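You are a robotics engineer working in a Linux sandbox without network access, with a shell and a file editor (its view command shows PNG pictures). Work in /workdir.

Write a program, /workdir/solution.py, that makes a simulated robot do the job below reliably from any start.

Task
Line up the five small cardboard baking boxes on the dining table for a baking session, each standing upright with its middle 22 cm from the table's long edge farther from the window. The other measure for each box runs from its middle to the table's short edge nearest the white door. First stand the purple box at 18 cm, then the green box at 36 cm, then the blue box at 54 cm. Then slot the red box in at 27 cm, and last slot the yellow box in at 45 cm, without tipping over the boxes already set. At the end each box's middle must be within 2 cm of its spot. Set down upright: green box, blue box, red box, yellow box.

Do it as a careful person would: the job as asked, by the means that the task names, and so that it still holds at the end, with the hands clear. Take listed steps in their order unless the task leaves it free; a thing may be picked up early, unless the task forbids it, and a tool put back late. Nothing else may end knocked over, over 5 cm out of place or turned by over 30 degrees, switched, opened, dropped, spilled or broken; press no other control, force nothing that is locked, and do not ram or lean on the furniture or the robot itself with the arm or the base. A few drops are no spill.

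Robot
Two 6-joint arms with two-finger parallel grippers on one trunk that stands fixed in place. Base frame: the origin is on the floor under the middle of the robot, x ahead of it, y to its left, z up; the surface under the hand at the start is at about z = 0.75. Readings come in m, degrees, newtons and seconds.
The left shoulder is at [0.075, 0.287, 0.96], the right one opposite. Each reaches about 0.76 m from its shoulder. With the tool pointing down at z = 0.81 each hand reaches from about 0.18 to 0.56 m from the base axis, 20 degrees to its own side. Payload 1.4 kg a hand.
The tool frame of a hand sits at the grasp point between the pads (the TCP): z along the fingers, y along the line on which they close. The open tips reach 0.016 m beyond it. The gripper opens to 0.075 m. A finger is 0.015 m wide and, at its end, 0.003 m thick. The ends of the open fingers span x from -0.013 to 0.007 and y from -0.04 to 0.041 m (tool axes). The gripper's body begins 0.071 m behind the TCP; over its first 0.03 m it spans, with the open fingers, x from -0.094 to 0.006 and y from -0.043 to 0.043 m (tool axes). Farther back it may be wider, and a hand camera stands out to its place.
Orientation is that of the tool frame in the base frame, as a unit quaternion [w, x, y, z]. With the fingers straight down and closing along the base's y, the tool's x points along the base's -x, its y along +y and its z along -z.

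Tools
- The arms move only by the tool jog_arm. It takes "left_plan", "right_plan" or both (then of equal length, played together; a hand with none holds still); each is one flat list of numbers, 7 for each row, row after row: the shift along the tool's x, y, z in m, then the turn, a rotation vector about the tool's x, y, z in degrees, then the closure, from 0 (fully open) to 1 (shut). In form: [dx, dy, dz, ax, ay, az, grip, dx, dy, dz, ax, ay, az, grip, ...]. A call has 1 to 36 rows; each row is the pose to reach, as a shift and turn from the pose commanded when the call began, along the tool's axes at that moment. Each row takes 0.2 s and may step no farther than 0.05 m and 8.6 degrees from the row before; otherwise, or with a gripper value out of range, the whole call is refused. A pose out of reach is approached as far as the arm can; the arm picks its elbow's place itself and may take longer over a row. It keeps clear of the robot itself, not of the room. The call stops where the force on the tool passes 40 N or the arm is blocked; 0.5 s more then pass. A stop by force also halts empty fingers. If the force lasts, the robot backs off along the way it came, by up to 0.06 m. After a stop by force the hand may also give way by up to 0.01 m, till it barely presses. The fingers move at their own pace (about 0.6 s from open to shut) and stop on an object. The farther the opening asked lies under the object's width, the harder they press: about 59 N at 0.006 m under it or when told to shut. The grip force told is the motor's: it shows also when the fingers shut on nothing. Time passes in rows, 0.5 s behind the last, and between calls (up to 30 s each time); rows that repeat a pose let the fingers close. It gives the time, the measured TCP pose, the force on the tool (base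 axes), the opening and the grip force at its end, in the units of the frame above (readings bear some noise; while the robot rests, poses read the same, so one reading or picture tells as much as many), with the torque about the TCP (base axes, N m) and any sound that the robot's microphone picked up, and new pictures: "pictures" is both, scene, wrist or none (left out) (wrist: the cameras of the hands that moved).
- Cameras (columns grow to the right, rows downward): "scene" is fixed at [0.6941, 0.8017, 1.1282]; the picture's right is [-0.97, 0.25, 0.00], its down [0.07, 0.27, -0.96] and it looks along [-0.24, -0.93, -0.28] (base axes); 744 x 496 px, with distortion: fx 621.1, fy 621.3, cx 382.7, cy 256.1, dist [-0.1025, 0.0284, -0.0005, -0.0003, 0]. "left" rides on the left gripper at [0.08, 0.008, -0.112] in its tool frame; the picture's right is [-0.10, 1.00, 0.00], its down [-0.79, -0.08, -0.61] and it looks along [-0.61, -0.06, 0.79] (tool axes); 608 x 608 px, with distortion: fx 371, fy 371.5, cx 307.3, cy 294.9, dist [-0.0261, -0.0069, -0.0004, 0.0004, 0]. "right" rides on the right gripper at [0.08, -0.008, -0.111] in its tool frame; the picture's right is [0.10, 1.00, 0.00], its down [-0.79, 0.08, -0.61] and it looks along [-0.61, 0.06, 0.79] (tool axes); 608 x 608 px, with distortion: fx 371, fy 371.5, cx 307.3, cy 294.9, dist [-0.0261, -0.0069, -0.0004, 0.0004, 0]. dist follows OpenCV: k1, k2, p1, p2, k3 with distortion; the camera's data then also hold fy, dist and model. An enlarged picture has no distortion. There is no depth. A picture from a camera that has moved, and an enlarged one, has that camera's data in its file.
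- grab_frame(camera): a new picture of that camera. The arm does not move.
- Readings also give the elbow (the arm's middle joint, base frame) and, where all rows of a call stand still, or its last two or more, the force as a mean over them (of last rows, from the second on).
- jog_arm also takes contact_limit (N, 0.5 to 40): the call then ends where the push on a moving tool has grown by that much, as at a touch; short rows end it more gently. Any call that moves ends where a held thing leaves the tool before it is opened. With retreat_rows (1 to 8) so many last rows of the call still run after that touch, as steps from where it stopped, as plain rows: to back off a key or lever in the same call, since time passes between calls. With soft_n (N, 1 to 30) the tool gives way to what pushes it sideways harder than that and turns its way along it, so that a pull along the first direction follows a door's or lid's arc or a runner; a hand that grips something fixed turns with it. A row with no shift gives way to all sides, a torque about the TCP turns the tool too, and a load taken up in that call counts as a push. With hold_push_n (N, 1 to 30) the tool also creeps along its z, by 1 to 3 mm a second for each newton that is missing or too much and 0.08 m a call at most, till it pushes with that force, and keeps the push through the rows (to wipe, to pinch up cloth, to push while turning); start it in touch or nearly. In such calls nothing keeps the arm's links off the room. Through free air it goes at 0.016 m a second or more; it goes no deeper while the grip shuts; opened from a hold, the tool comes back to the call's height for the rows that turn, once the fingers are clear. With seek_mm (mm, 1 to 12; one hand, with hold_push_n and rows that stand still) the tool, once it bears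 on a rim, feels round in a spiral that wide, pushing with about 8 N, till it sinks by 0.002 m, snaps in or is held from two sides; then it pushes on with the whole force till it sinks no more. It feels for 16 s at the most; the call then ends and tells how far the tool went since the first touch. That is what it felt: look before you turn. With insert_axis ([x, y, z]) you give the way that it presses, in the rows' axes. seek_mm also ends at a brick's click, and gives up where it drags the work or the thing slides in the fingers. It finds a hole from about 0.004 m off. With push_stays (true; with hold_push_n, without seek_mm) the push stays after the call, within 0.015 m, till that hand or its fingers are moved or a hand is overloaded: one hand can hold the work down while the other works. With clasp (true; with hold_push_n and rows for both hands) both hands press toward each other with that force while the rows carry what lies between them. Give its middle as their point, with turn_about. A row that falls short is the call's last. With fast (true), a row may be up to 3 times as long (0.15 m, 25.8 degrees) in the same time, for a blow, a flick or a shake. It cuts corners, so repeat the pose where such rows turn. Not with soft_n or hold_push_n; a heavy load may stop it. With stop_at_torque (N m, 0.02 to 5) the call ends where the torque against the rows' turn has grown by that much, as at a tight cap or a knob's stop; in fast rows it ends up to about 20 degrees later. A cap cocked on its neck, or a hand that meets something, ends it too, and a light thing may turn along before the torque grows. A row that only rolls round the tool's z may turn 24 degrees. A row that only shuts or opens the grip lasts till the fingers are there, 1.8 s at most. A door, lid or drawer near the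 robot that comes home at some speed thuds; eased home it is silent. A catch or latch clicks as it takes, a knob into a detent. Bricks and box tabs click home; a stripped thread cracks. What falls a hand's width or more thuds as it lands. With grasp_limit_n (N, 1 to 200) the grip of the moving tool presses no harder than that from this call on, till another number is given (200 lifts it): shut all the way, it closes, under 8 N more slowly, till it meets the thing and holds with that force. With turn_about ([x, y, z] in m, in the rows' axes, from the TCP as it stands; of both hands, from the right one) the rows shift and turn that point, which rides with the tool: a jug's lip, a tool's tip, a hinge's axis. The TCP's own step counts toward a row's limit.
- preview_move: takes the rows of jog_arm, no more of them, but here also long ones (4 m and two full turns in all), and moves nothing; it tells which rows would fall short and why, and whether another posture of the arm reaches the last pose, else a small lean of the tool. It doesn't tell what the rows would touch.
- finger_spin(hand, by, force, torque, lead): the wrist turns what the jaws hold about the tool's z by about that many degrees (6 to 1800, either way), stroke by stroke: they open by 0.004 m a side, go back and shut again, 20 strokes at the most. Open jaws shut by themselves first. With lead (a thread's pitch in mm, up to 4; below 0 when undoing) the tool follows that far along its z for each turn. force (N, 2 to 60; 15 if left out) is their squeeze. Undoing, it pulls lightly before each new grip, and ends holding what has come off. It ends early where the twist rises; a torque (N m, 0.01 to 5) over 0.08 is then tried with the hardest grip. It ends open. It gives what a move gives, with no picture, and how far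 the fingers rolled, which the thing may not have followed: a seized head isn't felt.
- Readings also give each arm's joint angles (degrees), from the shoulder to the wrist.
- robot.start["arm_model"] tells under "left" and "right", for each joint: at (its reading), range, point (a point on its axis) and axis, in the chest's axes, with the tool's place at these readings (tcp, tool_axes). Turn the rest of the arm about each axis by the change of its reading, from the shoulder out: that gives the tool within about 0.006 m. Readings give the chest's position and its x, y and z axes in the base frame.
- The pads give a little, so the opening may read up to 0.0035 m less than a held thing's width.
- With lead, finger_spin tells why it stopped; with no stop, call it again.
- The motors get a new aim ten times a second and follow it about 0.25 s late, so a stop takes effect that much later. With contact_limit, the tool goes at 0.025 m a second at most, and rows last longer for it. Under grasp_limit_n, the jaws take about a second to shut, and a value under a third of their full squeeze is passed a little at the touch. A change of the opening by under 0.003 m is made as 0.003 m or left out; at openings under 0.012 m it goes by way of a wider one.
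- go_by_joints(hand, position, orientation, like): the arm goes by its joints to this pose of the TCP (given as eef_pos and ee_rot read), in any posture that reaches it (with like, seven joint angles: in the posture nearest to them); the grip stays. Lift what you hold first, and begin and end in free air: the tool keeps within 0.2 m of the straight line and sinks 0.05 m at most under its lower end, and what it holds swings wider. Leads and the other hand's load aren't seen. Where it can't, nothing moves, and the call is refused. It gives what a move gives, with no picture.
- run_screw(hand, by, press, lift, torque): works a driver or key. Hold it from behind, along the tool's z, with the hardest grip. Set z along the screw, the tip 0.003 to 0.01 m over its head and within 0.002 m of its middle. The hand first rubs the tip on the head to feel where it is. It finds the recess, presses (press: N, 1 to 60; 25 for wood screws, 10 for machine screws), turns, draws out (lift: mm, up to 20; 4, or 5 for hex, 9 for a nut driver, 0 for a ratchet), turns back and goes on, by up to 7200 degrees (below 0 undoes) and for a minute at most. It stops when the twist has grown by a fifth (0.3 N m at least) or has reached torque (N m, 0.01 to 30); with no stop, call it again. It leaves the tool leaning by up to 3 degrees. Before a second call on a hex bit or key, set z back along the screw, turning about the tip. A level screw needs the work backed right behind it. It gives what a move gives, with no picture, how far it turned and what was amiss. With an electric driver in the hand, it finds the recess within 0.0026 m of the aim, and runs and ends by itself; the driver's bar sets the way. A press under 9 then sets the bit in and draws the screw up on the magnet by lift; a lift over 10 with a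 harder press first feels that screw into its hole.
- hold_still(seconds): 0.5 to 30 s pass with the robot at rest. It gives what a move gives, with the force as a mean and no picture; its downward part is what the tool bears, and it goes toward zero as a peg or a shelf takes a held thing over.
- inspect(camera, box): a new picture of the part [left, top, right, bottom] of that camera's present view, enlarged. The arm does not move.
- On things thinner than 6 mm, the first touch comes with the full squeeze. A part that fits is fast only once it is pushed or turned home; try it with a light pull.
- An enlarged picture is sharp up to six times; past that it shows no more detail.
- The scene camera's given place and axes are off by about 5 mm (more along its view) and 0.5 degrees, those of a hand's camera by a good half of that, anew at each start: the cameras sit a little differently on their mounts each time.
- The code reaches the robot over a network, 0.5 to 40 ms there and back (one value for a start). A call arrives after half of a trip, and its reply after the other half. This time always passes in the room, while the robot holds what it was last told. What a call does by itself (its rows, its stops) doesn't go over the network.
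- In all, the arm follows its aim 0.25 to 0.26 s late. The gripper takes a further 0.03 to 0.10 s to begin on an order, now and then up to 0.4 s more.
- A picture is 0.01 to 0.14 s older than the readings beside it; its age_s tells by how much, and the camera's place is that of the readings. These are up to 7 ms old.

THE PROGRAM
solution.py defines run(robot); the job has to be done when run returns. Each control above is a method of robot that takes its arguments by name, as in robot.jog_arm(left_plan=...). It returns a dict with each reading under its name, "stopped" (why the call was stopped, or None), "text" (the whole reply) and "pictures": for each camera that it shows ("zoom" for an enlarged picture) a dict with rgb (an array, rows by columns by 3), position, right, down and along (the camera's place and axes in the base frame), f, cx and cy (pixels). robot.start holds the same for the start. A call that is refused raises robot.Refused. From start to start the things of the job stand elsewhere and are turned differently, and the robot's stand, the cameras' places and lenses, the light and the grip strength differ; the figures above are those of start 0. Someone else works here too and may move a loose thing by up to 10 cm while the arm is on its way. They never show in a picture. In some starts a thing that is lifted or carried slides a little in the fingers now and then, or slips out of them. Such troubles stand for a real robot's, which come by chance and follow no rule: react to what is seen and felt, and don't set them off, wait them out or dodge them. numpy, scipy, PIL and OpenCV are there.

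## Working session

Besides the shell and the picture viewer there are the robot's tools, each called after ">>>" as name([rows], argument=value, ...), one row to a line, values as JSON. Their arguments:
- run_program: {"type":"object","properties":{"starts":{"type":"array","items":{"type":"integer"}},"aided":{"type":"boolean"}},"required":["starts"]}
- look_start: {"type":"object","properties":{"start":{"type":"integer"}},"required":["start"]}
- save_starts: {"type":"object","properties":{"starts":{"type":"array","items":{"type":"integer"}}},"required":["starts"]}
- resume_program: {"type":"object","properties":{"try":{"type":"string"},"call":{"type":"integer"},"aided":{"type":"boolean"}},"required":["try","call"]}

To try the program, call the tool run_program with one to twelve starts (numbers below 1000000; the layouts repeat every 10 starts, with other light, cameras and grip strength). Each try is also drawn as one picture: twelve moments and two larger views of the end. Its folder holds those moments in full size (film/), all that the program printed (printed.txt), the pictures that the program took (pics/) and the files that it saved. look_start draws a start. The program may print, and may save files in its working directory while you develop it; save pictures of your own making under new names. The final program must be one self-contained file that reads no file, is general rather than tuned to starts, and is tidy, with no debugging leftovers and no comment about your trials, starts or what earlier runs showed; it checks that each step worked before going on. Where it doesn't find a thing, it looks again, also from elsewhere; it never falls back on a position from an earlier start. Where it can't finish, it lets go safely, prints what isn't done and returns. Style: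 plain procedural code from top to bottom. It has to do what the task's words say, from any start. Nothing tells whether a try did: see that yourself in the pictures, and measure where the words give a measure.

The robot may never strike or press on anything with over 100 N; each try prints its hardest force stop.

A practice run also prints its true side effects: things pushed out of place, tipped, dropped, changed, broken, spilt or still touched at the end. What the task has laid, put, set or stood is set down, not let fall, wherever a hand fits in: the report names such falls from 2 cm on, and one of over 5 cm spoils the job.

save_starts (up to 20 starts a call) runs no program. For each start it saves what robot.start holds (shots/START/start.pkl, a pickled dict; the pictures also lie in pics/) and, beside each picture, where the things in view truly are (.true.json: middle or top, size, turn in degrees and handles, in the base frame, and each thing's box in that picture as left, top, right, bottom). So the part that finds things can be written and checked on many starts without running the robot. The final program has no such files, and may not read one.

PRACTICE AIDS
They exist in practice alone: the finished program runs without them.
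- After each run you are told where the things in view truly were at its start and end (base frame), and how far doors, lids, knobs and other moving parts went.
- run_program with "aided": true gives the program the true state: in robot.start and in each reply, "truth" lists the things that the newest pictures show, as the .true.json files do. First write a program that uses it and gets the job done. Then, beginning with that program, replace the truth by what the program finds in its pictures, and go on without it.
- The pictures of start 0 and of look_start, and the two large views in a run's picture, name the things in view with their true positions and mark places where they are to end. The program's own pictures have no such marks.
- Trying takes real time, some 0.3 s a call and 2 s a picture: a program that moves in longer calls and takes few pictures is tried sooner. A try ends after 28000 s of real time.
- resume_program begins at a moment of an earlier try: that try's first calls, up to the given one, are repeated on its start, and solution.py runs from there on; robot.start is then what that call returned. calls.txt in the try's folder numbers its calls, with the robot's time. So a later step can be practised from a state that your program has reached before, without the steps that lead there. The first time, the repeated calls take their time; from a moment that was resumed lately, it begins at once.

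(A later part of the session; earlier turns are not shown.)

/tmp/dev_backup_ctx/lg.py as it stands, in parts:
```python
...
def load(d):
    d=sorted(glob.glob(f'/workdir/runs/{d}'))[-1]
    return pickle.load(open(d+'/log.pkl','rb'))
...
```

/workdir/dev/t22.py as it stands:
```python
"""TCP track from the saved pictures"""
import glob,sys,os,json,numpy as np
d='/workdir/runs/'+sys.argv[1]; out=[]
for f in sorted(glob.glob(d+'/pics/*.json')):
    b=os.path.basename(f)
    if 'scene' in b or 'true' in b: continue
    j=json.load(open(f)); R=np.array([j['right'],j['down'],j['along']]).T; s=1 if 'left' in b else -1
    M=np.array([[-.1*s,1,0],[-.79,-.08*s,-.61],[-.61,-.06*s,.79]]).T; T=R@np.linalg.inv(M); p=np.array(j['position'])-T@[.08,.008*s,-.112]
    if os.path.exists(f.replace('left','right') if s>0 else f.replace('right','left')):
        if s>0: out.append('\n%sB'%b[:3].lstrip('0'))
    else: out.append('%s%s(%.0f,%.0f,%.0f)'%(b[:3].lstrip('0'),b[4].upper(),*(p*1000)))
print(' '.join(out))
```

View /workdir/runs/016_start441255/film.png

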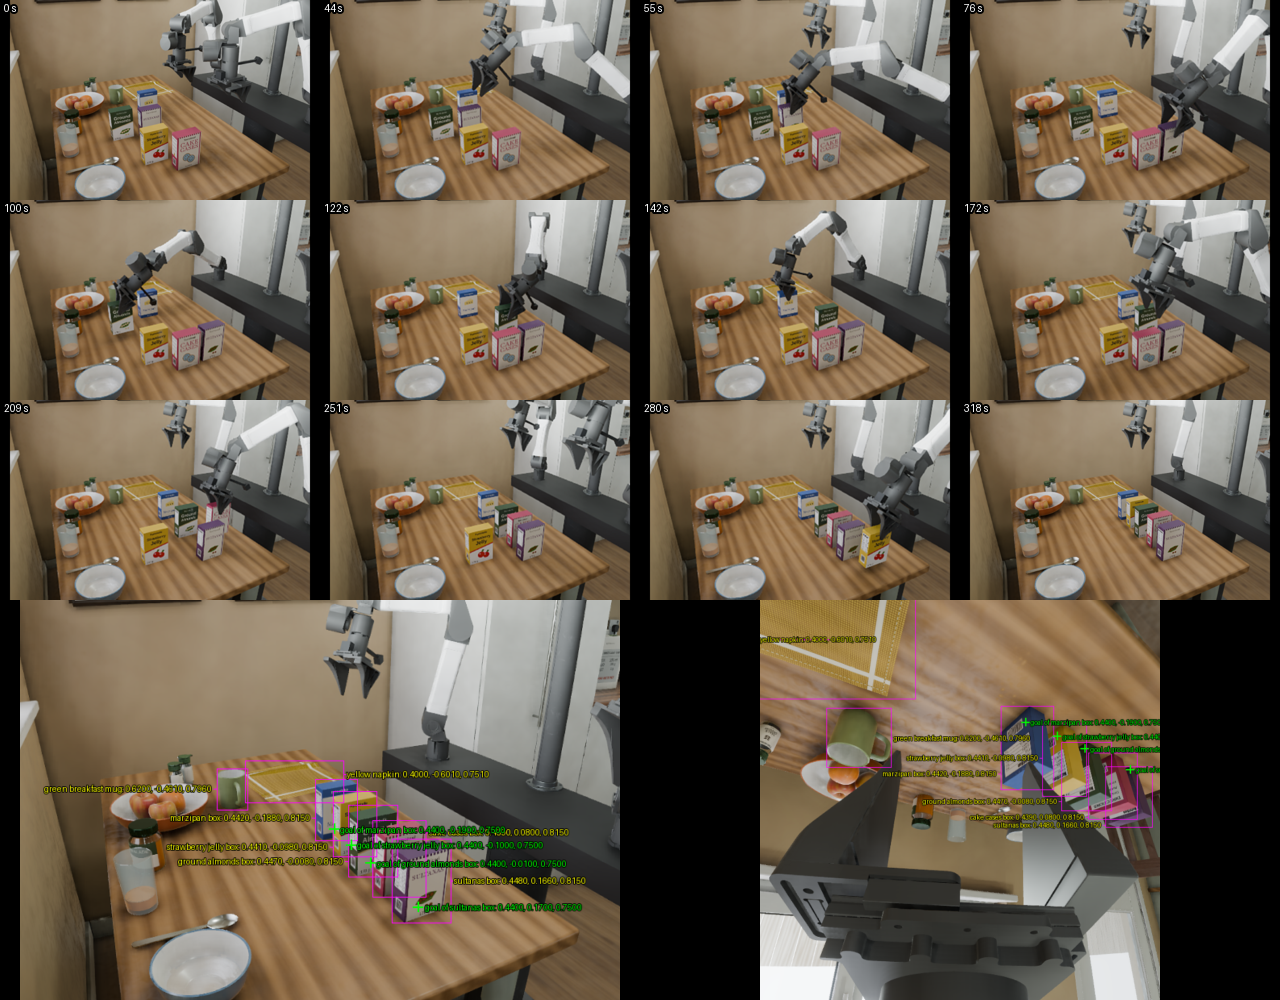

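```bash
cd /workdir; cat > solution.py <<'EOF'
def run(robot):
    s = robot.start
    print(s["stopped"], "|", s["text"][:330].replace("\n", " ; "))
    t = s.get("truth") or []
    t = t.get("things", []) if isinstance(t, dict) else t
    print([(x["centre"], x.get("tilt")) for x in t if "jelly" in x["name"]])
EOF
```

```text
(no output)
```

>>> resume_program(try="016_start441255", call=72, aided=true)

```text
start 441255: the program ran to its end; ended at 246 s after 0 calls; force stops 1, the hardest at 40 N; side effects: none; picture: runs/018_start441255/film.png
truly, at the start (base frame, m): sultanas box middle [0.587, -0.066, 0.815], turned 180.0 degrees; ground almonds box middle [0.698, -0.105, 0.815], turned 180.0 degrees; marzipan box middle [0.524, -0.249, 0.815], turned -180.0 degrees; cake cases box middle [0.552, 0.173, 0.815], turned 180.0 degrees; strawberry jelly box middle [0.638, 0.099, 0.815], turned 180.0 degrees; green breakfast mug middle [0.62, -0.461, 0.796], turned 90.0 degrees
truly, at the end (base frame, m): sultanas box middle [0.448, 0.166, 0.815], turned -179.0 degrees; dining table top [0.595, -0.275, 0.75], turned 90.0 degrees; ground almonds box middle [0.447, -0.008, 0.815], turned 179.0 degrees; marzipan box middle [0.442, -0.188, 0.815], turned -180.0 degrees; cake cases box middle [0.439, 0.08, 0.815], turned 180.0 degrees; strawberry jelly box middle [0.623, 0.105, 0.815], turned 180.0 degrees; dessert spoon middle [0.85, 0.05, 0.755], turned 90.0 degrees; blue breakfast bowl middle [0.85, 0.2, 0.782], turned 90.0 degrees; yellow napkin middle [0.4, -0.601, 0.751], its own corners [[0.554, -0.725, 0.751], [0.524, -0.447, 0.75], [0.246, -0.477, 0.75], [0.275, -0.752, 0.75]], 100% lying open; used glass middle [0.912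, -0.07, 0.805], turned 90.0 degrees; green breakfast mug middle [0.62, -0.461, 0.796], turned 90.0 degrees; orange marmalade jar middle [0.88, -0.22, 0.802], turned 90.0 degrees
None | time: 245.5 ; left_eef_pos: [0.6094, 0.0994, 0.9024] ; left_ee_rot: [0.273, 0.015, 0.962, 0.024] ; left_contact_force: [-5.5, 3.2, -4.8] ; left_moment: [-0.01, -0.01, -0.05] ; left_grip_width: 0.0747 ; left_grip_force: 0.1 ; left_joint angles: [22.7, 66.9, 0.0, 21.1, 63.0, 103.8, 17.4] ; left_elbow: [0.303, 0.1991, 1.0631] ; left hand out of reac
[([0.623, 0.105, 0.815], 0)]
```

```bash
cd /workdir; cat > solution.py <<'EOF'
def run(robot):
    s = robot.start
    print(s["stopped"], "|", s["time"], s["left_eef_pos"], s["left_contact_force"], s["left_grip_width"], s["text"].split("elbow")[-1][:300].replace("\n", " ; "))
    t = s.get("truth") or []
    t = t.get("things", []) if isinstance(t, dict) else t
    print([(x["centre"], x.get("tilt")) for x in t if "jelly" in x["name"]])
EOF
```

```text
(no output)
```

>>> resume_program(try="016_start441255", call=69, aided=true)

```text
start 441255: the program ran to its end; ended at 239 s after 0 calls; force stops 0; side effects: strawberry jelly box is still touched; picture: runs/019_start441255/film.png
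truly, at the start (base frame, m): sultanas box middle [0.587, -0.066, 0.815], turned 180.0 degrees; ground almonds box middle [0.698, -0.105, 0.815], turned 180.0 degrees; marzipan box middle [0.524, -0.249, 0.815], turned -180.0 degrees; cake cases box middle [0.552, 0.173, 0.815], turned 180.0 degrees; strawberry jelly box middle [0.638, 0.099, 0.815], turned 180.0 degrees; green breakfast mug middle [0.62, -0.461, 0.796], turned 90.0 degrees
truly, at the end (base frame, m): sultanas box middle [0.448, 0.166, 0.815], turned -179.0 degrees; dining table top [0.595, -0.275, 0.75], turned 90.0 degrees; ground almonds box middle [0.447, -0.008, 0.815], turned 179.0 degrees; marzipan box middle [0.442, -0.188, 0.815], turned -180.0 degrees; cake cases box middle [0.439, 0.08, 0.815], turned 180.0 degrees; strawberry jelly box middle [0.619, 0.106, 0.817], turned 180.0 degrees; dessert spoon middle [0.85, 0.05, 0.755], turned 90.0 degrees; blue breakfast bowl middle [0.85, 0.2, 0.782], turned 90.0 degrees; used glass middle [0.912, -0.07, 0.805], turned 90.0 degrees; yellow napkin middle [0.4, -0.601, 0.751], its own corners [[0.554, -0.725, 0.751], [0.524, -0.447, 0.75], [0.246, -0.477, 0.75], [0.275, -0.752, 0.75]], 100% lying open; orange marmalade jar middle [0.88, -0.22, 0.802], turned 90.0 degrees; green breakfast mug middle [0.62, -0.461, 0.796], turned 90.0 degrees
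None | 239.1 [0.6351, 0.0915, 0.9211] [-5.1, 2.5, -0.3] 0.0387 : [0.0359, -0.284, 1.2188] ; left joints allow a turn about the tool's z of: [0.0, -10.0] ; chest position: [-0.0, 0.0001, 0.9599] ; chest axes: [[1.0, 0.0, 0.0], [0.0, 1.0, 0.0], [0.0, 0.0, 1.0]]
[([0.619, 0.106, 0.817], 3)]
```

```bash
cd /workdir/dev; cp final_v1.py ../solution.py; python - <<'EOF'
import cv2,numpy as np
ims=[cv2.imread('/workdir/runs/016_start441255/pics/%03d_left.png'%i)[:456] for i in (89,92,93,94)]
cv2.imwrite('m1.png',cv2.resize(np.vstack([np.hstack(ims[:2]),np.hstack(ims[2:])]),None,fx=.8,fy=.8))
EOF
python t22.py 016_start108918; python t22.py 016_start219029
```

```text
B 
1B 
2B 
4B 
5B 
7B 9L(524,-47,903) 10L(554,-43,848) 13L(549,-38,860) 14L(551,-41,863) 15L(555,-45,879) 17L(452,42,884) 18L(453,132,874) 20L(452,172,871) 21L(453,175,849) 22L(453,175,846) 
26B 
28B 30R(633,-90,917) 31R(655,-92,848) 32R(658,-90,849) 34R(655,-91,846) 36R(648,-95,863) 38R(662,-88,913) 
42B 
43B 45R(619,-97,908) 46R(651,-97,855) 49R(647,-98,861) 50R(654,-96,875) 51R(558,-68,892) 53R(470,-25,887) 54R(442,-9,887) 56R(448,-5,881) 57R(448,-6,869) 
61B 
62B 64R(561,-300,917) 65R(570,-299,850) 68R(560,-298,857) 69R(567,-296,875) 70R(471,-216,881) 72R(443,-187,874) 73R(441,-185,851) 74R(439,-185,846) 
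78B 
79B 81L(625,287,908) 82L(639,287,847) 84L(631,286,856) 85L(635,286,865) 87L(536,285,879) 88L(446,284,877) 89L(360,274,872) 90L(298,187,872) 92L(341,88,870) 93L(440,84,876) 94L(444,90,873) 95L(448,86,853) 97L(448,87,849) 
100B 
101B 103L(608,145,913) 104L(624,147,850) 106L(618,148,860) 107L(625,143,876) 108L(565,241,872) 110L(466,272,878) 111L(369,271,876) 112L(287,203,875) 113L(288,104,876) 115L(288,4,879) 116L(338,-87,881) 117L(438,-88,880) 118L(437,-89,859) 
122B

B 
1B 
2B 
4B 
5B 
7B 9L(507,-64,919) 10L(528,-61,864) 13L(521,-55,869) 14L(525,-59,886) 15L(425,29,890) 17L(415,121,883) 18L(396,170,883) 20L(392,167,858) 
24B 
25B 27R(581,-153,911) 28R(595,-151,852) 31R(585,-154,859) 32R(591,-151,875) 33R(494,-112,878) 35R(394,-13,871) 36R(394,-12,855) 38R(392,-14,847) 
42B 
43B 45R(553,-363,912) 46R(563,-359,851) 49R(553,-355,856) 50R(563,-356,877) 52R(465,-256,880) 53R(393,-188,879) 55R(392,-187,878) 56R(394,-186,878) 57R(393,-186,877) 59R(389,-185,868) 60R(389,-186,868) 61R(388,-188,868) 62R(390,-187,852) 64R(391,-188,843) 
67B 
69B 70R(437,-187,914) 72R(443,-190,851) 74R(435,-191,865) 75R(438,-187,876) 77R(389,-186,877) 78R(391,-189,851) 79R(393,-191,848) 
83B 
84B 86L(649,194,920) 87L(665,194,855) 88L(673,193,859) 90L(668,196,876) 91L(670,196,877) 93L(672,196,886) 94L(585,140,904) 95L(495,90,888) 96L(397,71,891) 98L(395,73,866) 99L(396,76,859) 
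102B 
103B 105L(581,46,928) 106L(599,43,864) 108L(594,48,881) 109L(512,-48,885) 111L(422,-98,873) 112L(373,-106,888) 113L(375,-109,874) 114L(373,-107,860) 
118B
```

View /workdir/dev/m1.png

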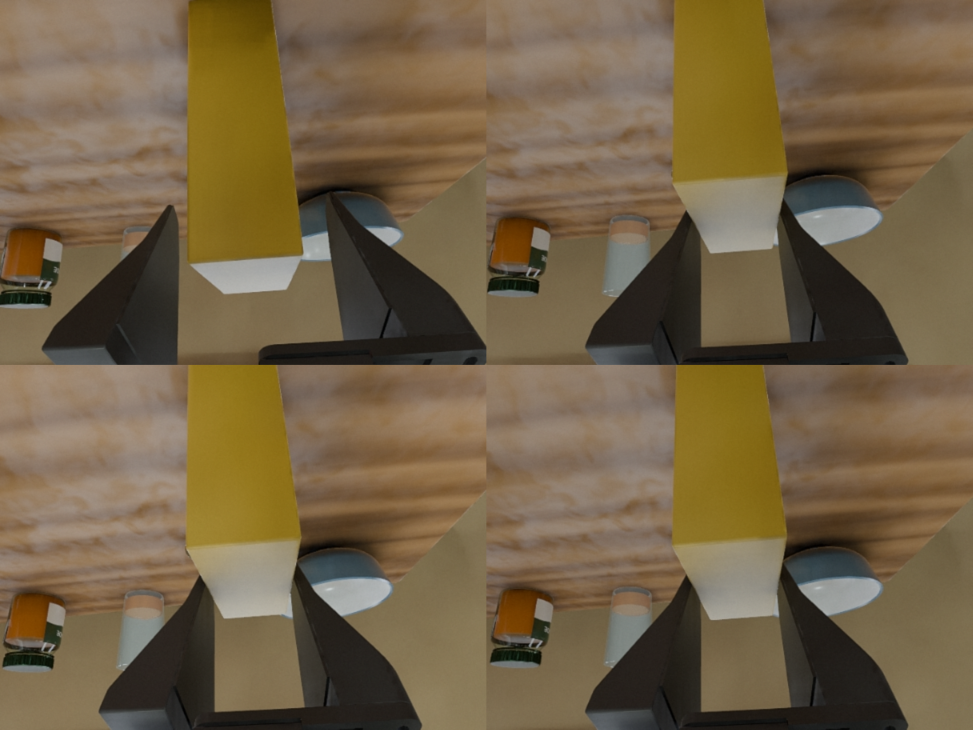

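```bash
cd /workdir/dev; export OMP_NUM_THREADS=1; python - <<'EOF'
import json,numpy as np,cv2
for i in (88,89,92,93,94):
    j=json.load(open('/workdir/runs/016_start441255/pics/%03d_left.json'%i))
    R=np.array([j['right'],j['down'],j['along']]); p=R@(np.array([.85,.2,.8])-j['position']); q=R@(np.array([.912,-.07,.805])-j['position'])
    print(i,j['position'],j['along'],j['age_s'],'bowl px',np.round(p[:2]/p[2]*371+[307,295]),'glass px',np.round(q[:2]/q[2]*371+[307,295]))
EOF
ls ../runs/019_start441255 ../runs/019_start441255/pics | tail -12
```

```text
88 [0.4736, 0.1039, 0.9661] [0.9694, -0.064, -0.2371] 0.032 bowl px [414. 218.] glass px [191. 264.]
89 [0.4917, 0.1024, 0.9054] [0.9672, -0.054, -0.2485] 0.038 bowl px [424. 271.] glass px [183. 313.]
92 [0.4917, 0.1044, 0.9318] [0.9633, -0.0557, -0.2629] 0.054 bowl px [419. 250.] glass px [183. 299.]
93 [0.5034, 0.0996, 0.9582] [0.9695, -0.0607, -0.2376] 0.052 bowl px [424. 212.] glass px [184. 263.]
94 [0.4998, 0.1014, 0.939] [0.9542, -0.0598, -0.293] 0.053 bowl px [425. 252.] glass px [185. 302.]
../runs/019_start441255:
calls.txt
film
film.png
pics
printed.txt
solution.py

../runs/019_start441255/pics:
094_left.json
094_left.png
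```

```bash
cd /workdir/dev; python - <<'EOF'
import json,numpy as np,cv2
j=json.load(open('/workdir/runs/019_start441255/pics/094_left.json')); print(j['position'],j['along'])
A=[cv2.imread(p) for p in ('/workdir/runs/019_start441255/pics/094_left.png','/workdir/runs/016_start441255/pics/093_left.png','/workdir/runs/016_start441255/pics/094_left.png')]
print([[np.abs(a.astype(int)-b).mean().round(2) for a in A] for b in A])
cv2.imwrite('m1.png',cv2.resize(np.hstack([a[:456] for a in A]),None,fx=.6,fy=.6))
EOF
python rep.py 017_start441255 60 66 | cut -c1-160
```

```text
[0.5033, 0.0995, 0.9582] [0.9695, -0.0608, -0.2375]
[[np.float64(0.0), np.float64(10.0), np.float64(4.58)], [np.float64(10.0), np.float64(0.0), np.float64(10.05)], [np.float64(4.58), np.float64(10.05), np.float64(0.0)]]
60 look_over t202 |pgbry do[1 1 1] |pgbr do[-0 -0 0]
== yellow left p35 off12 o75 cpu0.4
61 hover_ove t206 |y do[1 -6 -5]
62 hover_ove t208 l[606 96 929] e[-0 0 2] F[-6, 2, -1] w75 |y do[-0 -0 1]
63 reach_rou t211 l[626 97 871] e[1 2 1] F[-2, 1, 1] w75 |y do[-1 0 0]
64 set_finge t215 l[625 98 863] e[-1 0 -8] F[-7, 4, 1] w39
65 carry t216 l[620 100 889] e[-5 2 -10] F[-5, 1, -2] w39 |y do[0 0 0] dg[-6 3 -5 -0.7] z26 tilt1
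66 carry t220 l[586 200 879] e[-4 1 -11] F[6, -2, -2] w39 |y do[0 -0 0] dg[-0 -0 -0 0.1] z15 tilt2
```

View /workdir/dev/m1.png

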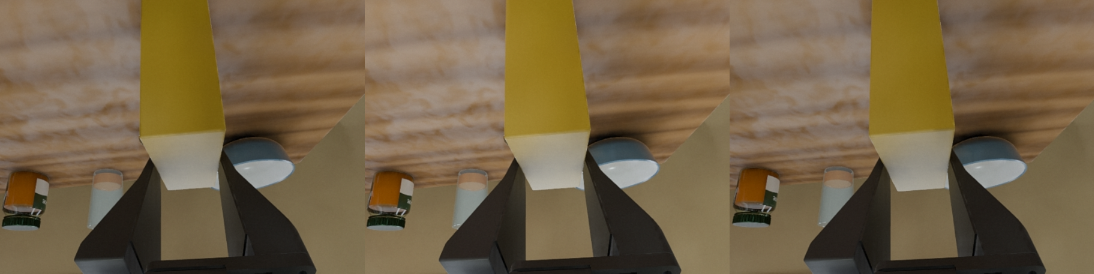

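```bash
cd /workdir; cat > solution.py <<'EOF'
def show(tag, s):
    t = s.get("truth") or []
    t = t.get("things", []) if isinstance(t, dict) else t
    print(tag, s.get("stopped"), s.get("time"), s.get("left_eef_pos"), s.get("left_contact_force"), s.get("left_moment"), s.get("left_joint angles"), [(x["centre"], x.get("tilt")) for x in t if "jelly" in x["name"]])


def run(robot):
    show("start", robot.start)
    g = 1.0
    show("still", robot.jog_arm(left_plan=[0, 0, 0, 0, 0, 0, g] * 5, pictures="wrist"))
    for i in range(3):
        show("up", robot.jog_arm(left_plan=[-0.0025, 0, -0.004, 0, 0, 0, g, -0.005, 0, -0.008, 0, 0, 0, g, -0.005, 0, -0.008, 0, 0, 0, g], pictures="wrist"))
EOF
```

```text
(no output)
```

>>> resume_program(try="016_start441255", call=69, aided=true)

```text
start 441255: the program ran to its end; ended at 244 s after 4 calls; force stops 0; side effects: strawberry jelly box is still touched; picture: runs/020_start441255/film.png
truly, at the start (base frame, m): sultanas box middle [0.587, -0.066, 0.815], turned 180.0 degrees; ground almonds box middle [0.698, -0.105, 0.815], turned 180.0 degrees; marzipan box middle [0.524, -0.249, 0.815], turned -180.0 degrees; cake cases box middle [0.552, 0.173, 0.815], turned 180.0 degrees; strawberry jelly box middle [0.638, 0.099, 0.815], turned 180.0 degrees; green breakfast mug middle [0.62, -0.461, 0.796], turned 90.0 degrees
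truly, at the end (base frame, m): sultanas box middle [0.448, 0.166, 0.815], turned -179.0 degrees; dining table top [0.595, -0.275, 0.75], turned 90.0 degrees; ground almonds box middle [0.447, -0.008, 0.815], turned 179.0 degrees; marzipan box middle [0.442, -0.188, 0.815], turned -180.0 degrees; cake cases box middle [0.439, 0.08, 0.815], turned 180.0 degrees; strawberry jelly box middle [0.619, 0.107, 0.829], turned 180.0 degrees; dessert spoon middle [0.85, 0.05, 0.755], turned 90.0 degrees; blue breakfast bowl middle [0.85, 0.2, 0.782], turned 90.0 degrees; used glass middle [0.912, -0.07, 0.805], turned 90.0 degrees; yellow napkin middle [0.4, -0.601, 0.751], its own corners [[0.554, -0.725, 0.751], [0.524, -0.447, 0.75], [0.246, -0.477, 0.75], [0.275, -0.752, 0.75]], 100% lying open; orange marmalade jar middle [0.88, -0.22, 0.802], turned 90.0 degrees; green breakfast mug middle [0.62, -0.461, 0.796], turned 90.0 degrees
start None 239.1 [0.6351, 0.0915, 0.9211] [-5.1, 2.5, -0.3] [-0.06, -0.17, -0.01] [22.6, 67.2, 0.0, 19.2, 57.4, 104.3, 17.3] [([0.619, 0.106, 0.817], 3)]
still None 240.7 [0.6211, 0.0977, 0.8901] [-13.8, 6.0, -3.9] [-0.06, 0.0, 0.01] [22.6, 69.4, 0.0, 19.7, 60.4, 104.3, 17.3] [([0.615, 0.108, 0.817], 3)]
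up None 241.8 [0.6183, 0.0976, 0.887] [1.8, -0.4, -5.5] [0.03, 0.12, 0.02] [22.7, 72.5, 0.0, 13.8, 64.2, 104.3, 17.3] [([0.624, 0.105, 0.836], 1)]
up None 242.6 [0.6228, 0.0966, 0.8906] [0.9, -0.3, -4.8] [0.06, 0.12, 0.02] [22.6, 72.4, 0.0, 13.5, 63.3, 104.3, 17.3] [([0.634, 0.101, 0.843], 2)]
up None 243.7 [0.6238, 0.0956, 0.9085] [1.9, -1.5, -3.7] [0.01, -0.01, 0.03] [22.6, 70.3, 0.0, 14.2, 63.1, 104.3, 17.3] [([0.619, 0.107, 0.829], 2)]
```

```bash
cd /workdir; cp dev/final_v1.py solution.py; md5sum solution.py dev/final_v1.py dev/vis.py; rm -rf __pycache__; ls; wc -l solution.py; python -c "import ast;ast.parse(open('solution.py').read());print('ok')"
```

```text
4845a2f0afe284e3fbbb7d65dc06eea2  solution.py
4845a2f0afe284e3fbbb7d65dc06eea2  dev/final_v1.py
4845a2f0afe284e3fbbb7d65dc06eea2  dev/vis.py
dev
pics
runs
shots
solution.py
start0
1211 solution.py
ok
```

```bash
cd /workdir; sed -n 1,420p dev/final_v1.py
```

```text
"""Lines up five baking boxes on the dining table.

The hand cameras map the table's corner and the boxes: a box is found by its colour and then measured by its edges.
The same edges show where a hand truly is, which the soft joints' readings do not, so every approach, carry and
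set-down is steered by pictures. After each move the robot looks over all boxes and decides what to move next.
"""
import itertools

import cv2
import numpy as np
from scipy.sparse import coo_matrix
from scipy.sparse.csgraph import dijkstra
from scipy.spatial.transform import Rotation

HALF = np.array([0.045, 0.02, 0.065])   # half a box: width, thickness, height
FOLD = 0.00025                          # a box's folded edges show this far inside its sharp outline
TABLE_Z = 0.75
STANDING_Z = TABLE_Z + HALF[2]
ROUNDING = 0.002                        # the table's rounded rim shows this far inside and below its sharp edge
PLATFORM = np.array([0.015, 0.0, 0.83])  # the slab that carries the arms; it may overhang the table's edge
PLATFORM_HALF = np.array([0.15, 0.43, 0.03])
SIDE = {"left": 1.0, "right": -1.0}
CORNERS = np.array(list(itertools.product((-1, 1), repeat=3))) * HALF
DEG = np.pi / 180


# ---------------------------------------------------------------- poses (4 x 4 matrices)

def pose(position, rotation=np.eye(3)):
    result = np.eye(4)
    result[:3, :3] = rotation
    result[:3, 3] = position
    return result


def turn(vector):
    return Rotation.from_rotvec(vector).as_matrix()


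def apply(frame, points):
    return np.asarray(points) @ frame[:3, :3].T + frame[:3, 3]


def unapply(frame, points):
    return (np.asarray(points) - frame[:3, 3]) @ frame[:3, :3]


def nudged(frame, step):
    """The frame shifted by step[:3] and turned about its origin by step[3:], in base axes."""
    return pose(frame[:3, 3] + step[:3], turn(step[3:]) @ frame[:3, :3])


def difference(frame, origin):
    """The step that takes origin to frame."""
    rotation = Rotation.from_matrix(frame[:3, :3] @ origin[:3, :3].T)
    return np.r_[frame[:3, 3] - origin[:3, 3], rotation.as_rotvec()]


def raised(frame, height):
    return nudged(frame, np.r_[0, 0, height, 0, 0, 0])


def tool_axes(yaw, pitch):
    """Fingers down, then leaned away from the robot by pitch and turned about the vertical by yaw."""
    return turn([0, 0, yaw]) @ turn([0, -pitch, 0]) @ np.diag([-1.0, 1.0, -1.0])


def read_tool(reply, hand):
    w, x, y, z = reply[hand + "_ee_rot"]
    return pose(reply[hand + "_eef_pos"], Rotation.from_quat([x, y, z, w]).as_matrix())


# ---------------------------------------------------------------- pictures

def finger_outline(opening, side):
    """Corners of one wedge-shaped finger in the tool frame."""
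    sections = [(0.016, -0.010, 0.003), (-0.04, -0.055, 0.022), (-0.071, -0.094, 0.026)]
    return np.array([[x, side * (opening / 2 + y), z]
                     for z, front, thickness in sections for x in (front, 0.007) for y in (0, thickness)])


def to_pixels(view, local):
    depth = np.maximum(local[..., 2:], 0.01)
    return local[..., :2] / depth * view["focal"] + view["centre"]


def project(view, points):
    return to_pixels(view, unapply(view["pose"], points))


def paint(view, image, local_points, value):
    hull = cv2.convexHull(np.clip(to_pixels(view, local_points), -5000, 5000).astype(np.float32))
    cv2.fillConvexPoly(image, np.round(hull).astype(np.int32), value)


def sample(image, pixels):
    flat = pixels.reshape(-1, pixels.shape[-2], 2).astype(np.float32)
    found = cv2.remap(image, flat[..., 0], flat[..., 1], cv2.INTER_LINEAR, borderMode=cv2.BORDER_CONSTANT)
    return found.reshape(pixels.shape[:-1] + image.shape[2:])


def make_view(reply, hand):
    """A hand camera's picture without distortion, with the part that the gripper leaves free."""
    picture = reply["pictures"][hand]
    focal = np.array([picture["f"], picture.get("fy", picture["f"])])
    centre = np.array([picture["cx"], picture["cy"]])
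    matrix = np.array([[focal[0], 0, centre[0]], [0, focal[1], centre[1]], [0, 0, 1]])
    rgb = cv2.undistort(np.asarray(picture["rgb"], np.uint8), matrix, np.array(picture.get("dist", np.zeros(5)), float))
    axes = Rotation.from_matrix(np.array([picture["right"], picture["down"], picture["along"]]).T).as_matrix()
    camera = pose(picture["position"], axes)
    tool = read_tool(reply, hand)
    view = {"hand": hand, "rgb": rgb, "focal": focal, "centre": centre, "pose": camera, "tool": tool,
            "mount": np.linalg.inv(tool) @ camera}

    body = np.array(list(itertools.product((-0.094, 0.007), (-0.065, 0.065), (-0.058, -0.09))))
    fingers = [finger_outline(reply[hand + "_grip_width"], side) for side in (-1, 1)]
    for key, parts in (("free", [body] + fingers), ("free_of_body", [body])):
        free = np.ones(rgb.shape[:2], np.uint8)
        for part in parts:
            paint(view, free, unapply(view["mount"], part), 0)
        free[int(0.75 * len(free)):] = 0
        free = cv2.erode(free, np.ones((17, 17), np.uint8))
        free[:2], free[:, :2], free[:, -2:] = 0, 0, 0
        view[key] = free.astype(np.float32)

    lab = cv2.cvtColor(rgb.astype(np.float32) / 255, cv2.COLOR_RGB2Lab)
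    view["lab"] = cv2.GaussianBlur(lab, (0, 0), 0.6)
    return view


# ---------------------------------------------------------------- finding a box by its colour

# A look is the mean, spread and correlations of log(red / green), log(blue / green) and log(brightness),
# each taken against the table's wood in the same picture. Only the boxes' upright sides are told by colour,
# since their tops mirror the window.
SIDE_LOOK = {
    "purple": ((0.22, 0.50, -0.77), (0.06, 0.12, 0.19), (-0.39, -0.28, 0.32)),
    "green": ((-0.29, -0.13, -1.03), (0.11, 0.11, 0.27), (-0.68, -0.03, 0.17)),
    "blue": ((-0.44, 0.60, -0.66), (0.10, 0.09, 0.23), (-0.68, -0.24, 0.13)),
    "red": ((0.74, 0.40, -0.58), (0.09, 0.10, 0.24), (0.15, -0.42, 0.32)),
    "yellow": ((0.06, -1.02, -0.39), (0.06, 0.44, 0.29), (-0.29, -0.48, 0.82)),
}
ROOM_LOOK = [
    (0.37, ((0.00, 0.00, 0.03), (0.03, 0.06, 0.10), (-0.88, -0.80, 0.75))),
    (0.25, ((-0.01, -0.04, -0.08), (0.04, 0.05, 0.14), (-0.54, -0.29, 0.84))),
    (0.23, ((-0.06, 0.11, 0.11), (0.09, 0.12, 0.26), (-0.87, -0.67, 0.88))),
    (0.14, ((-0.02, -0.02, -0.48), (0.13, 0.17, 0.37), (-0.48, -0.19, 0.15))),
    (0.01, ((0.37, -0.91, -0.76), (0.12, 0.45, 0.34), (-0.12, -0.67, 0.48))),
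]


def density(tones, look):
    mean, spread, (ab, ac, bc) = look
    covariance = np.array([[1, ab, ac], [ab, 1, bc], [ac, bc, 1]]) * np.outer(spread, spread)
    whiten = np.linalg.inv(np.linalg.cholesky(covariance))
    distance = (((tones - np.float32(mean)) @ np.float32(whiten.T)) ** 2).sum(-1)
    return np.float32(np.linalg.det(whiten) / (2 * np.pi) ** 1.5) * np.exp(-0.5 * np.minimum(distance, 80))


def add_evidence(view):
    """For each box, two half-size maps: how much a pixel speaks for its plain side, and for its other faces."""
    log = np.log(cv2.GaussianBlur(view["rgb"].astype(np.float32), (0, 0), 1.0)[::2, ::2] + 10)
    free = view["free"][::2, ::2]
    tones = np.dstack([log[..., 0] - log[..., 1], log[..., 2] - log[..., 1], log.mean(2)])
    rows = len(tones) * 3 // 7
    upper = tones[:rows][free[:rows] > 0]
    wood = upper[(upper[:, 0] > 0.1) & (upper[:, 0] < 0.45) & (upper[:, 1] < -0.1) & (upper[:, 1] > -0.6)]
    tones -= np.median(wood if len(wood) > 200 else upper, axis=0)
    room = sum(share * density(tones, look) for share, look in ROOM_LOOK) + 0.01
    view["evidence"] = {}
    for name, look in SIDE_LOOK.items():
        side = np.clip(np.log(density(tones, look) / room + 1e-6), -1.5, 3)
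        other = 0.5 * np.maximum(side, 0) - 0.5 * room / (room + 15)
        view["evidence"][name] = np.array([side, other], np.float32)


def cover(view, maps, centres, rotations, count):
    """For many box poses at once: the evidence summed over the pixels that the box would cover."""
    spots = np.c_[(np.arange(count) + 0.5) / count, (np.arange(count) * 0.618034 + 0.5) % 1] * 2 - 1
    axes = (view["pose"][:3, :3].T @ rotations).astype(np.float32)
    middles = unapply(view["pose"], centres).astype(np.float32)
    eye = -np.einsum("nij,ni->nj", axes, middles)
    total = np.zeros(len(centres))
    for axis in range(3):
        across = [a for a in range(3) if a != axis]
        sign = np.sign(eye[:, axis])
        face = middles + (sign * HALF[axis])[:, None] * axes[:, :, axis]
        local = face[:, None] + np.float32(spots * HALF[across]) @ axes[:, :, across].transpose(0, 2, 1)
        pixels = to_pixels(view, local) / 2
        plain = (axis != 1) & (sign * rotations[:, 2, axis] < 0.7)
        evidence = np.where(plain[:, None], sample(maps[0], pixels), sample(maps[1], pixels))
        height = np.maximum(np.abs(eye[:, axis]) - HALF[axis], 0)
        area = 4 * HALF[across].prod() / count * view["focal"].prod() * height
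        total += area * (evidence / np.maximum(local[..., 2], 0.03) ** 3).sum(1)
    return total


def unblocked(view, name, blockers):
    """The evidence maps of a box, without the gripper, and with nothing against it where other boxes stand."""
    shown = np.ones(view["free"].shape, np.uint8)
    for frame in blockers:
        local = unapply(view["pose"], apply(frame, CORNERS))
        if local[:, 2].min() > 0.02:
            paint(view, shown, local, 0)
    maps = view["evidence"][name] * view["free"][::2, ::2]
    return np.where((shown[::2, ::2] > 0) | (maps > 0), maps, 0).astype(np.float32)


def polish(view, maps, frame, spread):
    """Random search for the best covering pose near frame; spread is given along and about the box's own axes."""
    rng = np.random.default_rng(0)
    mean, covariance = np.zeros(6), np.eye(6)
    count = 233 if np.linalg.norm(frame[:3, 3] - view["pose"][:3, 3]) < 0.3 else 89
    for _ in range(7):
        steps = rng.multivariate_normal(mean, covariance, 120)
        steps[0] = mean
        centres, rotations = apply(frame, steps[:, :3] * spread[:3]), frame[:3, :3] @ turn(steps[:, 3:] * spread[3:])
        scores = cover(view, maps, centres, rotations, count)
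        scores -= 0.005 * abs(scores.max()) * (steps ** 2).sum(1)
        best = steps[np.argsort(-scores)[:14]]
        covariance = 0.25 * covariance + 0.75 * (best - mean).T @ (best - mean) / len(best)
        mean = best.mean(0)
    return frame @ pose(mean[:3] * spread[:3], turn(mean[3:] * spread[3:]))


def sweep(view, name):
    """The most promising poses of a box that stands anywhere on the table."""
    maps = unblocked(view, name, [])
    centres = np.array(list(itertools.product(np.arange(0.15, 0.9, 0.01), np.arange(-0.6, 0.5, 0.01), [STANDING_Z])))
    near_colour = cv2.dilate(cv2.erode(maps[0], np.ones((2, 2), np.uint8)), np.ones((21, 21), np.uint8))
    column = centres[:, None] + np.array([[0, 0, -1], [0, 0, 0], [0, 0, 1]]) * HALF[2]
    seen = (unapply(view["pose"], centres)[:, 2] > 0.02) & (sample(near_colour, project(view, column) / 2).max(1) > 2)
    centres = centres[seen]
    if not len(centres):
        return []
    rotations = turn(np.outer(np.arange(-90, 90, 15) * DEG, [0, 0, 1]))
    scores = np.array([cover(view, maps, centres, np.repeat(each[None], len(centres), 0), 21) for each in rotations])
    guesses = []
    for _ in range(3):
        top = scores.max()
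        if top < 400:
            break
        distance = np.linalg.norm(centres - centres[scores.max(0).argmax()], axis=1)
        nearby = scores * (distance < 0.09)
        for i in np.argsort(-nearby.max(1))[:7]:
            if nearby[i].max() > 0.6 * top:
                guesses.append(pose(centres[nearby[i].argmax()], rotations[i]))
        scores[:, distance < 0.09] = 0
    return guesses


# ---------------------------------------------------------------- fitting boxes, table and cameras to edges

def hidden(view, points, blockers, margin=0.0):
    """Which points lie behind one of the boxes or the robot's platform, seen from the camera."""
    result = np.zeros(points.shape[:-1], bool)
    for frame, half in [(frame, HALF + margin) for frame in blockers] + [(pose(PLATFORM), PLATFORM_HALF + 0.007)]:
        eye = unapply(frame, view["pose"][:3, 3])
        ray = unapply(frame, points) - eye
        ray = np.where(np.abs(ray) < 1e-9, 1e-9, ray)
        near, far = (-half - eye) / ray, (half - eye) / ray
        enter, leave = np.minimum(near, far).max(-1), np.maximum(near, far).min(-1)
        result |= (enter < leave) & (enter < 1) & (leave > 0)
    return result


def box_edges(view, frame):
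    """End points (box frame) of the edges that face the camera, without those of distant faces seen edge-on."""
    eye = unapply(frame, view["pose"][:3, 3])
    scale = view["focal"][0] / (eye @ eye)
    edges = []
    for along in range(3):
        a, b = [axis for axis in range(3) if axis != along]
        for sign_a, sign_b in itertools.product((-1, 1), repeat=2):
            width_a = (sign_a * eye[a] - HALF[a]) * 2 * HALF[b] * scale
            width_b = (sign_b * eye[b] - HALF[b]) * 2 * HALF[a] * scale
            if max(width_a, width_b) < 4 or 1 < min(width_a, width_b) < 4 and np.linalg.norm(eye) > 0.25:
                continue
            ends = np.zeros((2, 3))
            ends[:, a], ends[:, b] = sign_a * (HALF[a] - FOLD), sign_b * (HALF[b] - FOLD)
            ends[:, along] = -HALF[along] + 0.004, HALF[along] - 0.004
            edges.append(ends)
    return edges


def cut(edges, length):
    """Cuts edges into short pieces, each as a row of points."""
    pieces = []
    for start, end in edges:
        count = max(2, round(np.linalg.norm(end - start) / length))
        steps = (np.arange(count * 10) + 0.5) / (count * 10)
        pieces.append((start + steps[:, None] * (end - start)).reshape(count, 10, 3))
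    return np.concatenate(pieces)


def find_edges(view, body, pieces, blockers, reach, contrast):
    """Looks for a colour step within reach pixels of each piece of edge. Returns the marks that it finds."""
    points = apply(body["pose"], pieces)
    pixels = project(view, points)
    seen = (sample(view["free"], pixels) > 0.99) & ~hidden(view, points, blockers, 0.002)
    seen &= unapply(view["pose"], points)[..., 2] > 0.03
    keep = seen.sum(1) >= 6
    marks = {"view": view, "body": body, "tried": int(keep.sum()), "in_view": keep.mean(),
             "point": np.zeros((0, 3)), "normal": np.zeros((0, 2)), "place": np.zeros(0)}
    if not keep.any():
        return marks
    pieces, pixels, weight = pieces[keep], pixels[keep], seen[keep] / seen[keep].sum(1, keepdims=True)
    tangent = pixels[:, -1] - pixels[:, 0]
    normal = tangent[:, ::-1] * [1, -1] / (np.linalg.norm(tangent, axis=1, keepdims=True) + 1e-9)
    offsets = np.arange(-reach - 1.5, reach + 1.6, 0.5)
    across = pixels[:, :, None] + offsets[:, None] * normal[:, None, None]
    profile = np.einsum("ps,psoc->poc", weight, sample(view["lab"], across))
    slope = np.linalg.norm(profile[:, 4:] - profile[:, :-4], axis=2)
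    before, middle, after, offsets = slope[:, :-2], slope[:, 1:-1], slope[:, 2:], offsets[3:-3]
    peak = (middle >= before) & (middle > after) & (middle > contrast)
    score = peak * np.minimum(middle, 6 * contrast) * np.exp(-0.5 * (offsets / (0.7 * reach)) ** 2)
    rows, best = np.arange(len(score)), score.argmax(1)
    before, middle, after = before[rows, best], middle[rows, best], after[rows, best]
    shift = offsets[best] + 0.25 * (after - before) / np.maximum(2 * middle - before - after, 1e-6)
    found = score.max(1) > 0
    point = np.einsum("ps,psc->pc", weight, pieces)
    place = (project(view, apply(body["pose"], point)) * normal).sum(1) + shift
    marks.update(point=point[found], normal=normal[found], place=place[found])
    return marks


def misfit(marks):
    pixels = project(marks["view"], apply(marks["body"]["pose"], marks["point"]))
    return (pixels * marks["normal"]).sum(1) - marks["place"]


def adjust(all_marks, items, tolerance, rounds, noise=None):
    """Robust least squares for the poses of the items (views, boxes, table), each with its prior.

    Marks that are off by much more than tolerance count for little; noise is their accuracy (both in pixels).
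    """
    slot = {id(item): slice(6 * i, 6 * i + 6) for i, item in enumerate(items)}
    for _ in range(rounds):
        normal_matrix, gradient = np.zeros((6 * len(items),) * 2), np.zeros(6 * len(items))
        for item in items:
            part = slot[id(item)]
            normal_matrix[part, part] += item["trust"]
            gradient[part] += item["trust"] @ difference(item["pose"], item["prior"])
        for marks in all_marks:
            view, body = marks["view"], marks["body"]
            points = apply(body["pose"], marks["point"])
            local = unapply(view["pose"], points)
            sideways = marks["normal"] * view["focal"] / local[:, 2:]
            pull = np.c_[sideways, -(sideways * local[:, :2]).sum(1) / local[:, 2]] @ view["pose"][:3, :3].T
            jacobian = np.zeros((len(points), len(gradient)))
            for item, sign in ((body, 1), (view, -1)):
                if id(item) in slot:
                    jacobian[:, slot[id(item)]] = sign * np.c_[pull, np.cross(points - item["pose"][:3, 3], pull)]
            error = misfit(marks)
            weight = 1 / (1 + (error / tolerance) ** 2) ** 2 / (noise or tolerance) ** 2
            normal_matrix += jacobian.T @ (jacobian * weight[:, None])
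            gradient += jacobian.T @ (weight * error)
        step = -np.linalg.solve(normal_matrix, gradient)
        for item in items:
            item["pose"] = nudged(item["pose"], step[slot[id(item)]])


def reconcile(all_marks, items):
    """Adjusts the items to marks that were found one box at a time."""
    for tolerance in (100, 20, 6, 2):
        adjust(all_marks, items, tolerance, 3, 1.5)


def trust(metres, degrees):
    spread = np.r_[np.broadcast_to(metres, 3), np.broadcast_to(degrees, 3) * DEG]
    return np.diag(1 / spread ** 2)


def box_marks(view, box, blockers, reach):
    edges = box_edges(view, box["pose"]) or [np.zeros((2, 3))]
    distance = np.linalg.norm(box["pose"][:3, 3] - view["pose"][:3, 3])
    return find_edges(view, box, cut(edges, np.clip(0.07 * distance, 0.01, 0.025)), blockers, reach, 2.0)


def agreement(marks):
    """How many of the pieces of edge were found where the model puts them."""
    return float(np.exp(-0.5 * (misfit(marks) / 1.1) ** 4).sum())


def convincing(marks, share=0.7):
    return agreement(marks) >= max(8, share * marks["tried"])


def beyond_doubt(marks):
    return agreement(marks) >= max(15, 0.8 * marks["tried"]) and marks["in_view"] > 0.55


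def merit(marks):
    return (agreement(marks) / (marks["tried"] + 2)) ** 2 * max(marks["colour"], 1)


def fit_edges(view, maps, start, guess, spread, blockers, first_reach):
    """Draws a box from start onto the picture's edges; it is expected within spread (own axes) of guess."""
    own_axes = np.kron(np.eye(2), guess[:3, :3])
    box = {"pose": start, "prior": guess, "trust": own_axes @ trust(spread[:3], spread[3:] / DEG) @ own_axes.T}
    for reach in np.geomspace(first_reach, 3, 4):
        adjust([box_marks(view, box, blockers, reach)], [box], 0.55 * reach - 0.65, 3)
    colour = cover(view, maps, box["pose"][None, :3, 3], box["pose"][None, :3, :3], 610)[0]
    return dict(box_marks(view, box, blockers, 3), colour=colour)


def lock_on(view, name, guess, spread, blockers):
    """Fits one box to one picture, first by colour and then by edges. Returns its marks, or None."""
    eye = view["pose"][:3, 3]
    distance = np.linalg.norm(guess[:2, 3] - eye[:2])
    nearer = [frame for frame in blockers if np.linalg.norm(frame[:2, 3] - eye[:2]) < distance + 0.02]
    maps = unblocked(view, name, nearer)
    by_colour = polish(view, maps, guess, spread)
    reach = np.clip(0.008 * view["focal"][0] / np.linalg.norm(guess[:3, 3] - eye), 8, 22)
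    deeper = np.r_[0.04 * (by_colour[:3, 3] - eye), 0, 0, 0]
    fits = []
    for start, share in ((by_colour, 0.5), (by_colour, 1), (guess, 1), (nudged(by_colour, deeper), 0.5),
                         (nudged(by_colour, -deeper), 0.5)):
        fits.append(fit_edges(view, maps, start, guess, spread, blockers, share * reach))
        marks = max(fits, key=merit)
```

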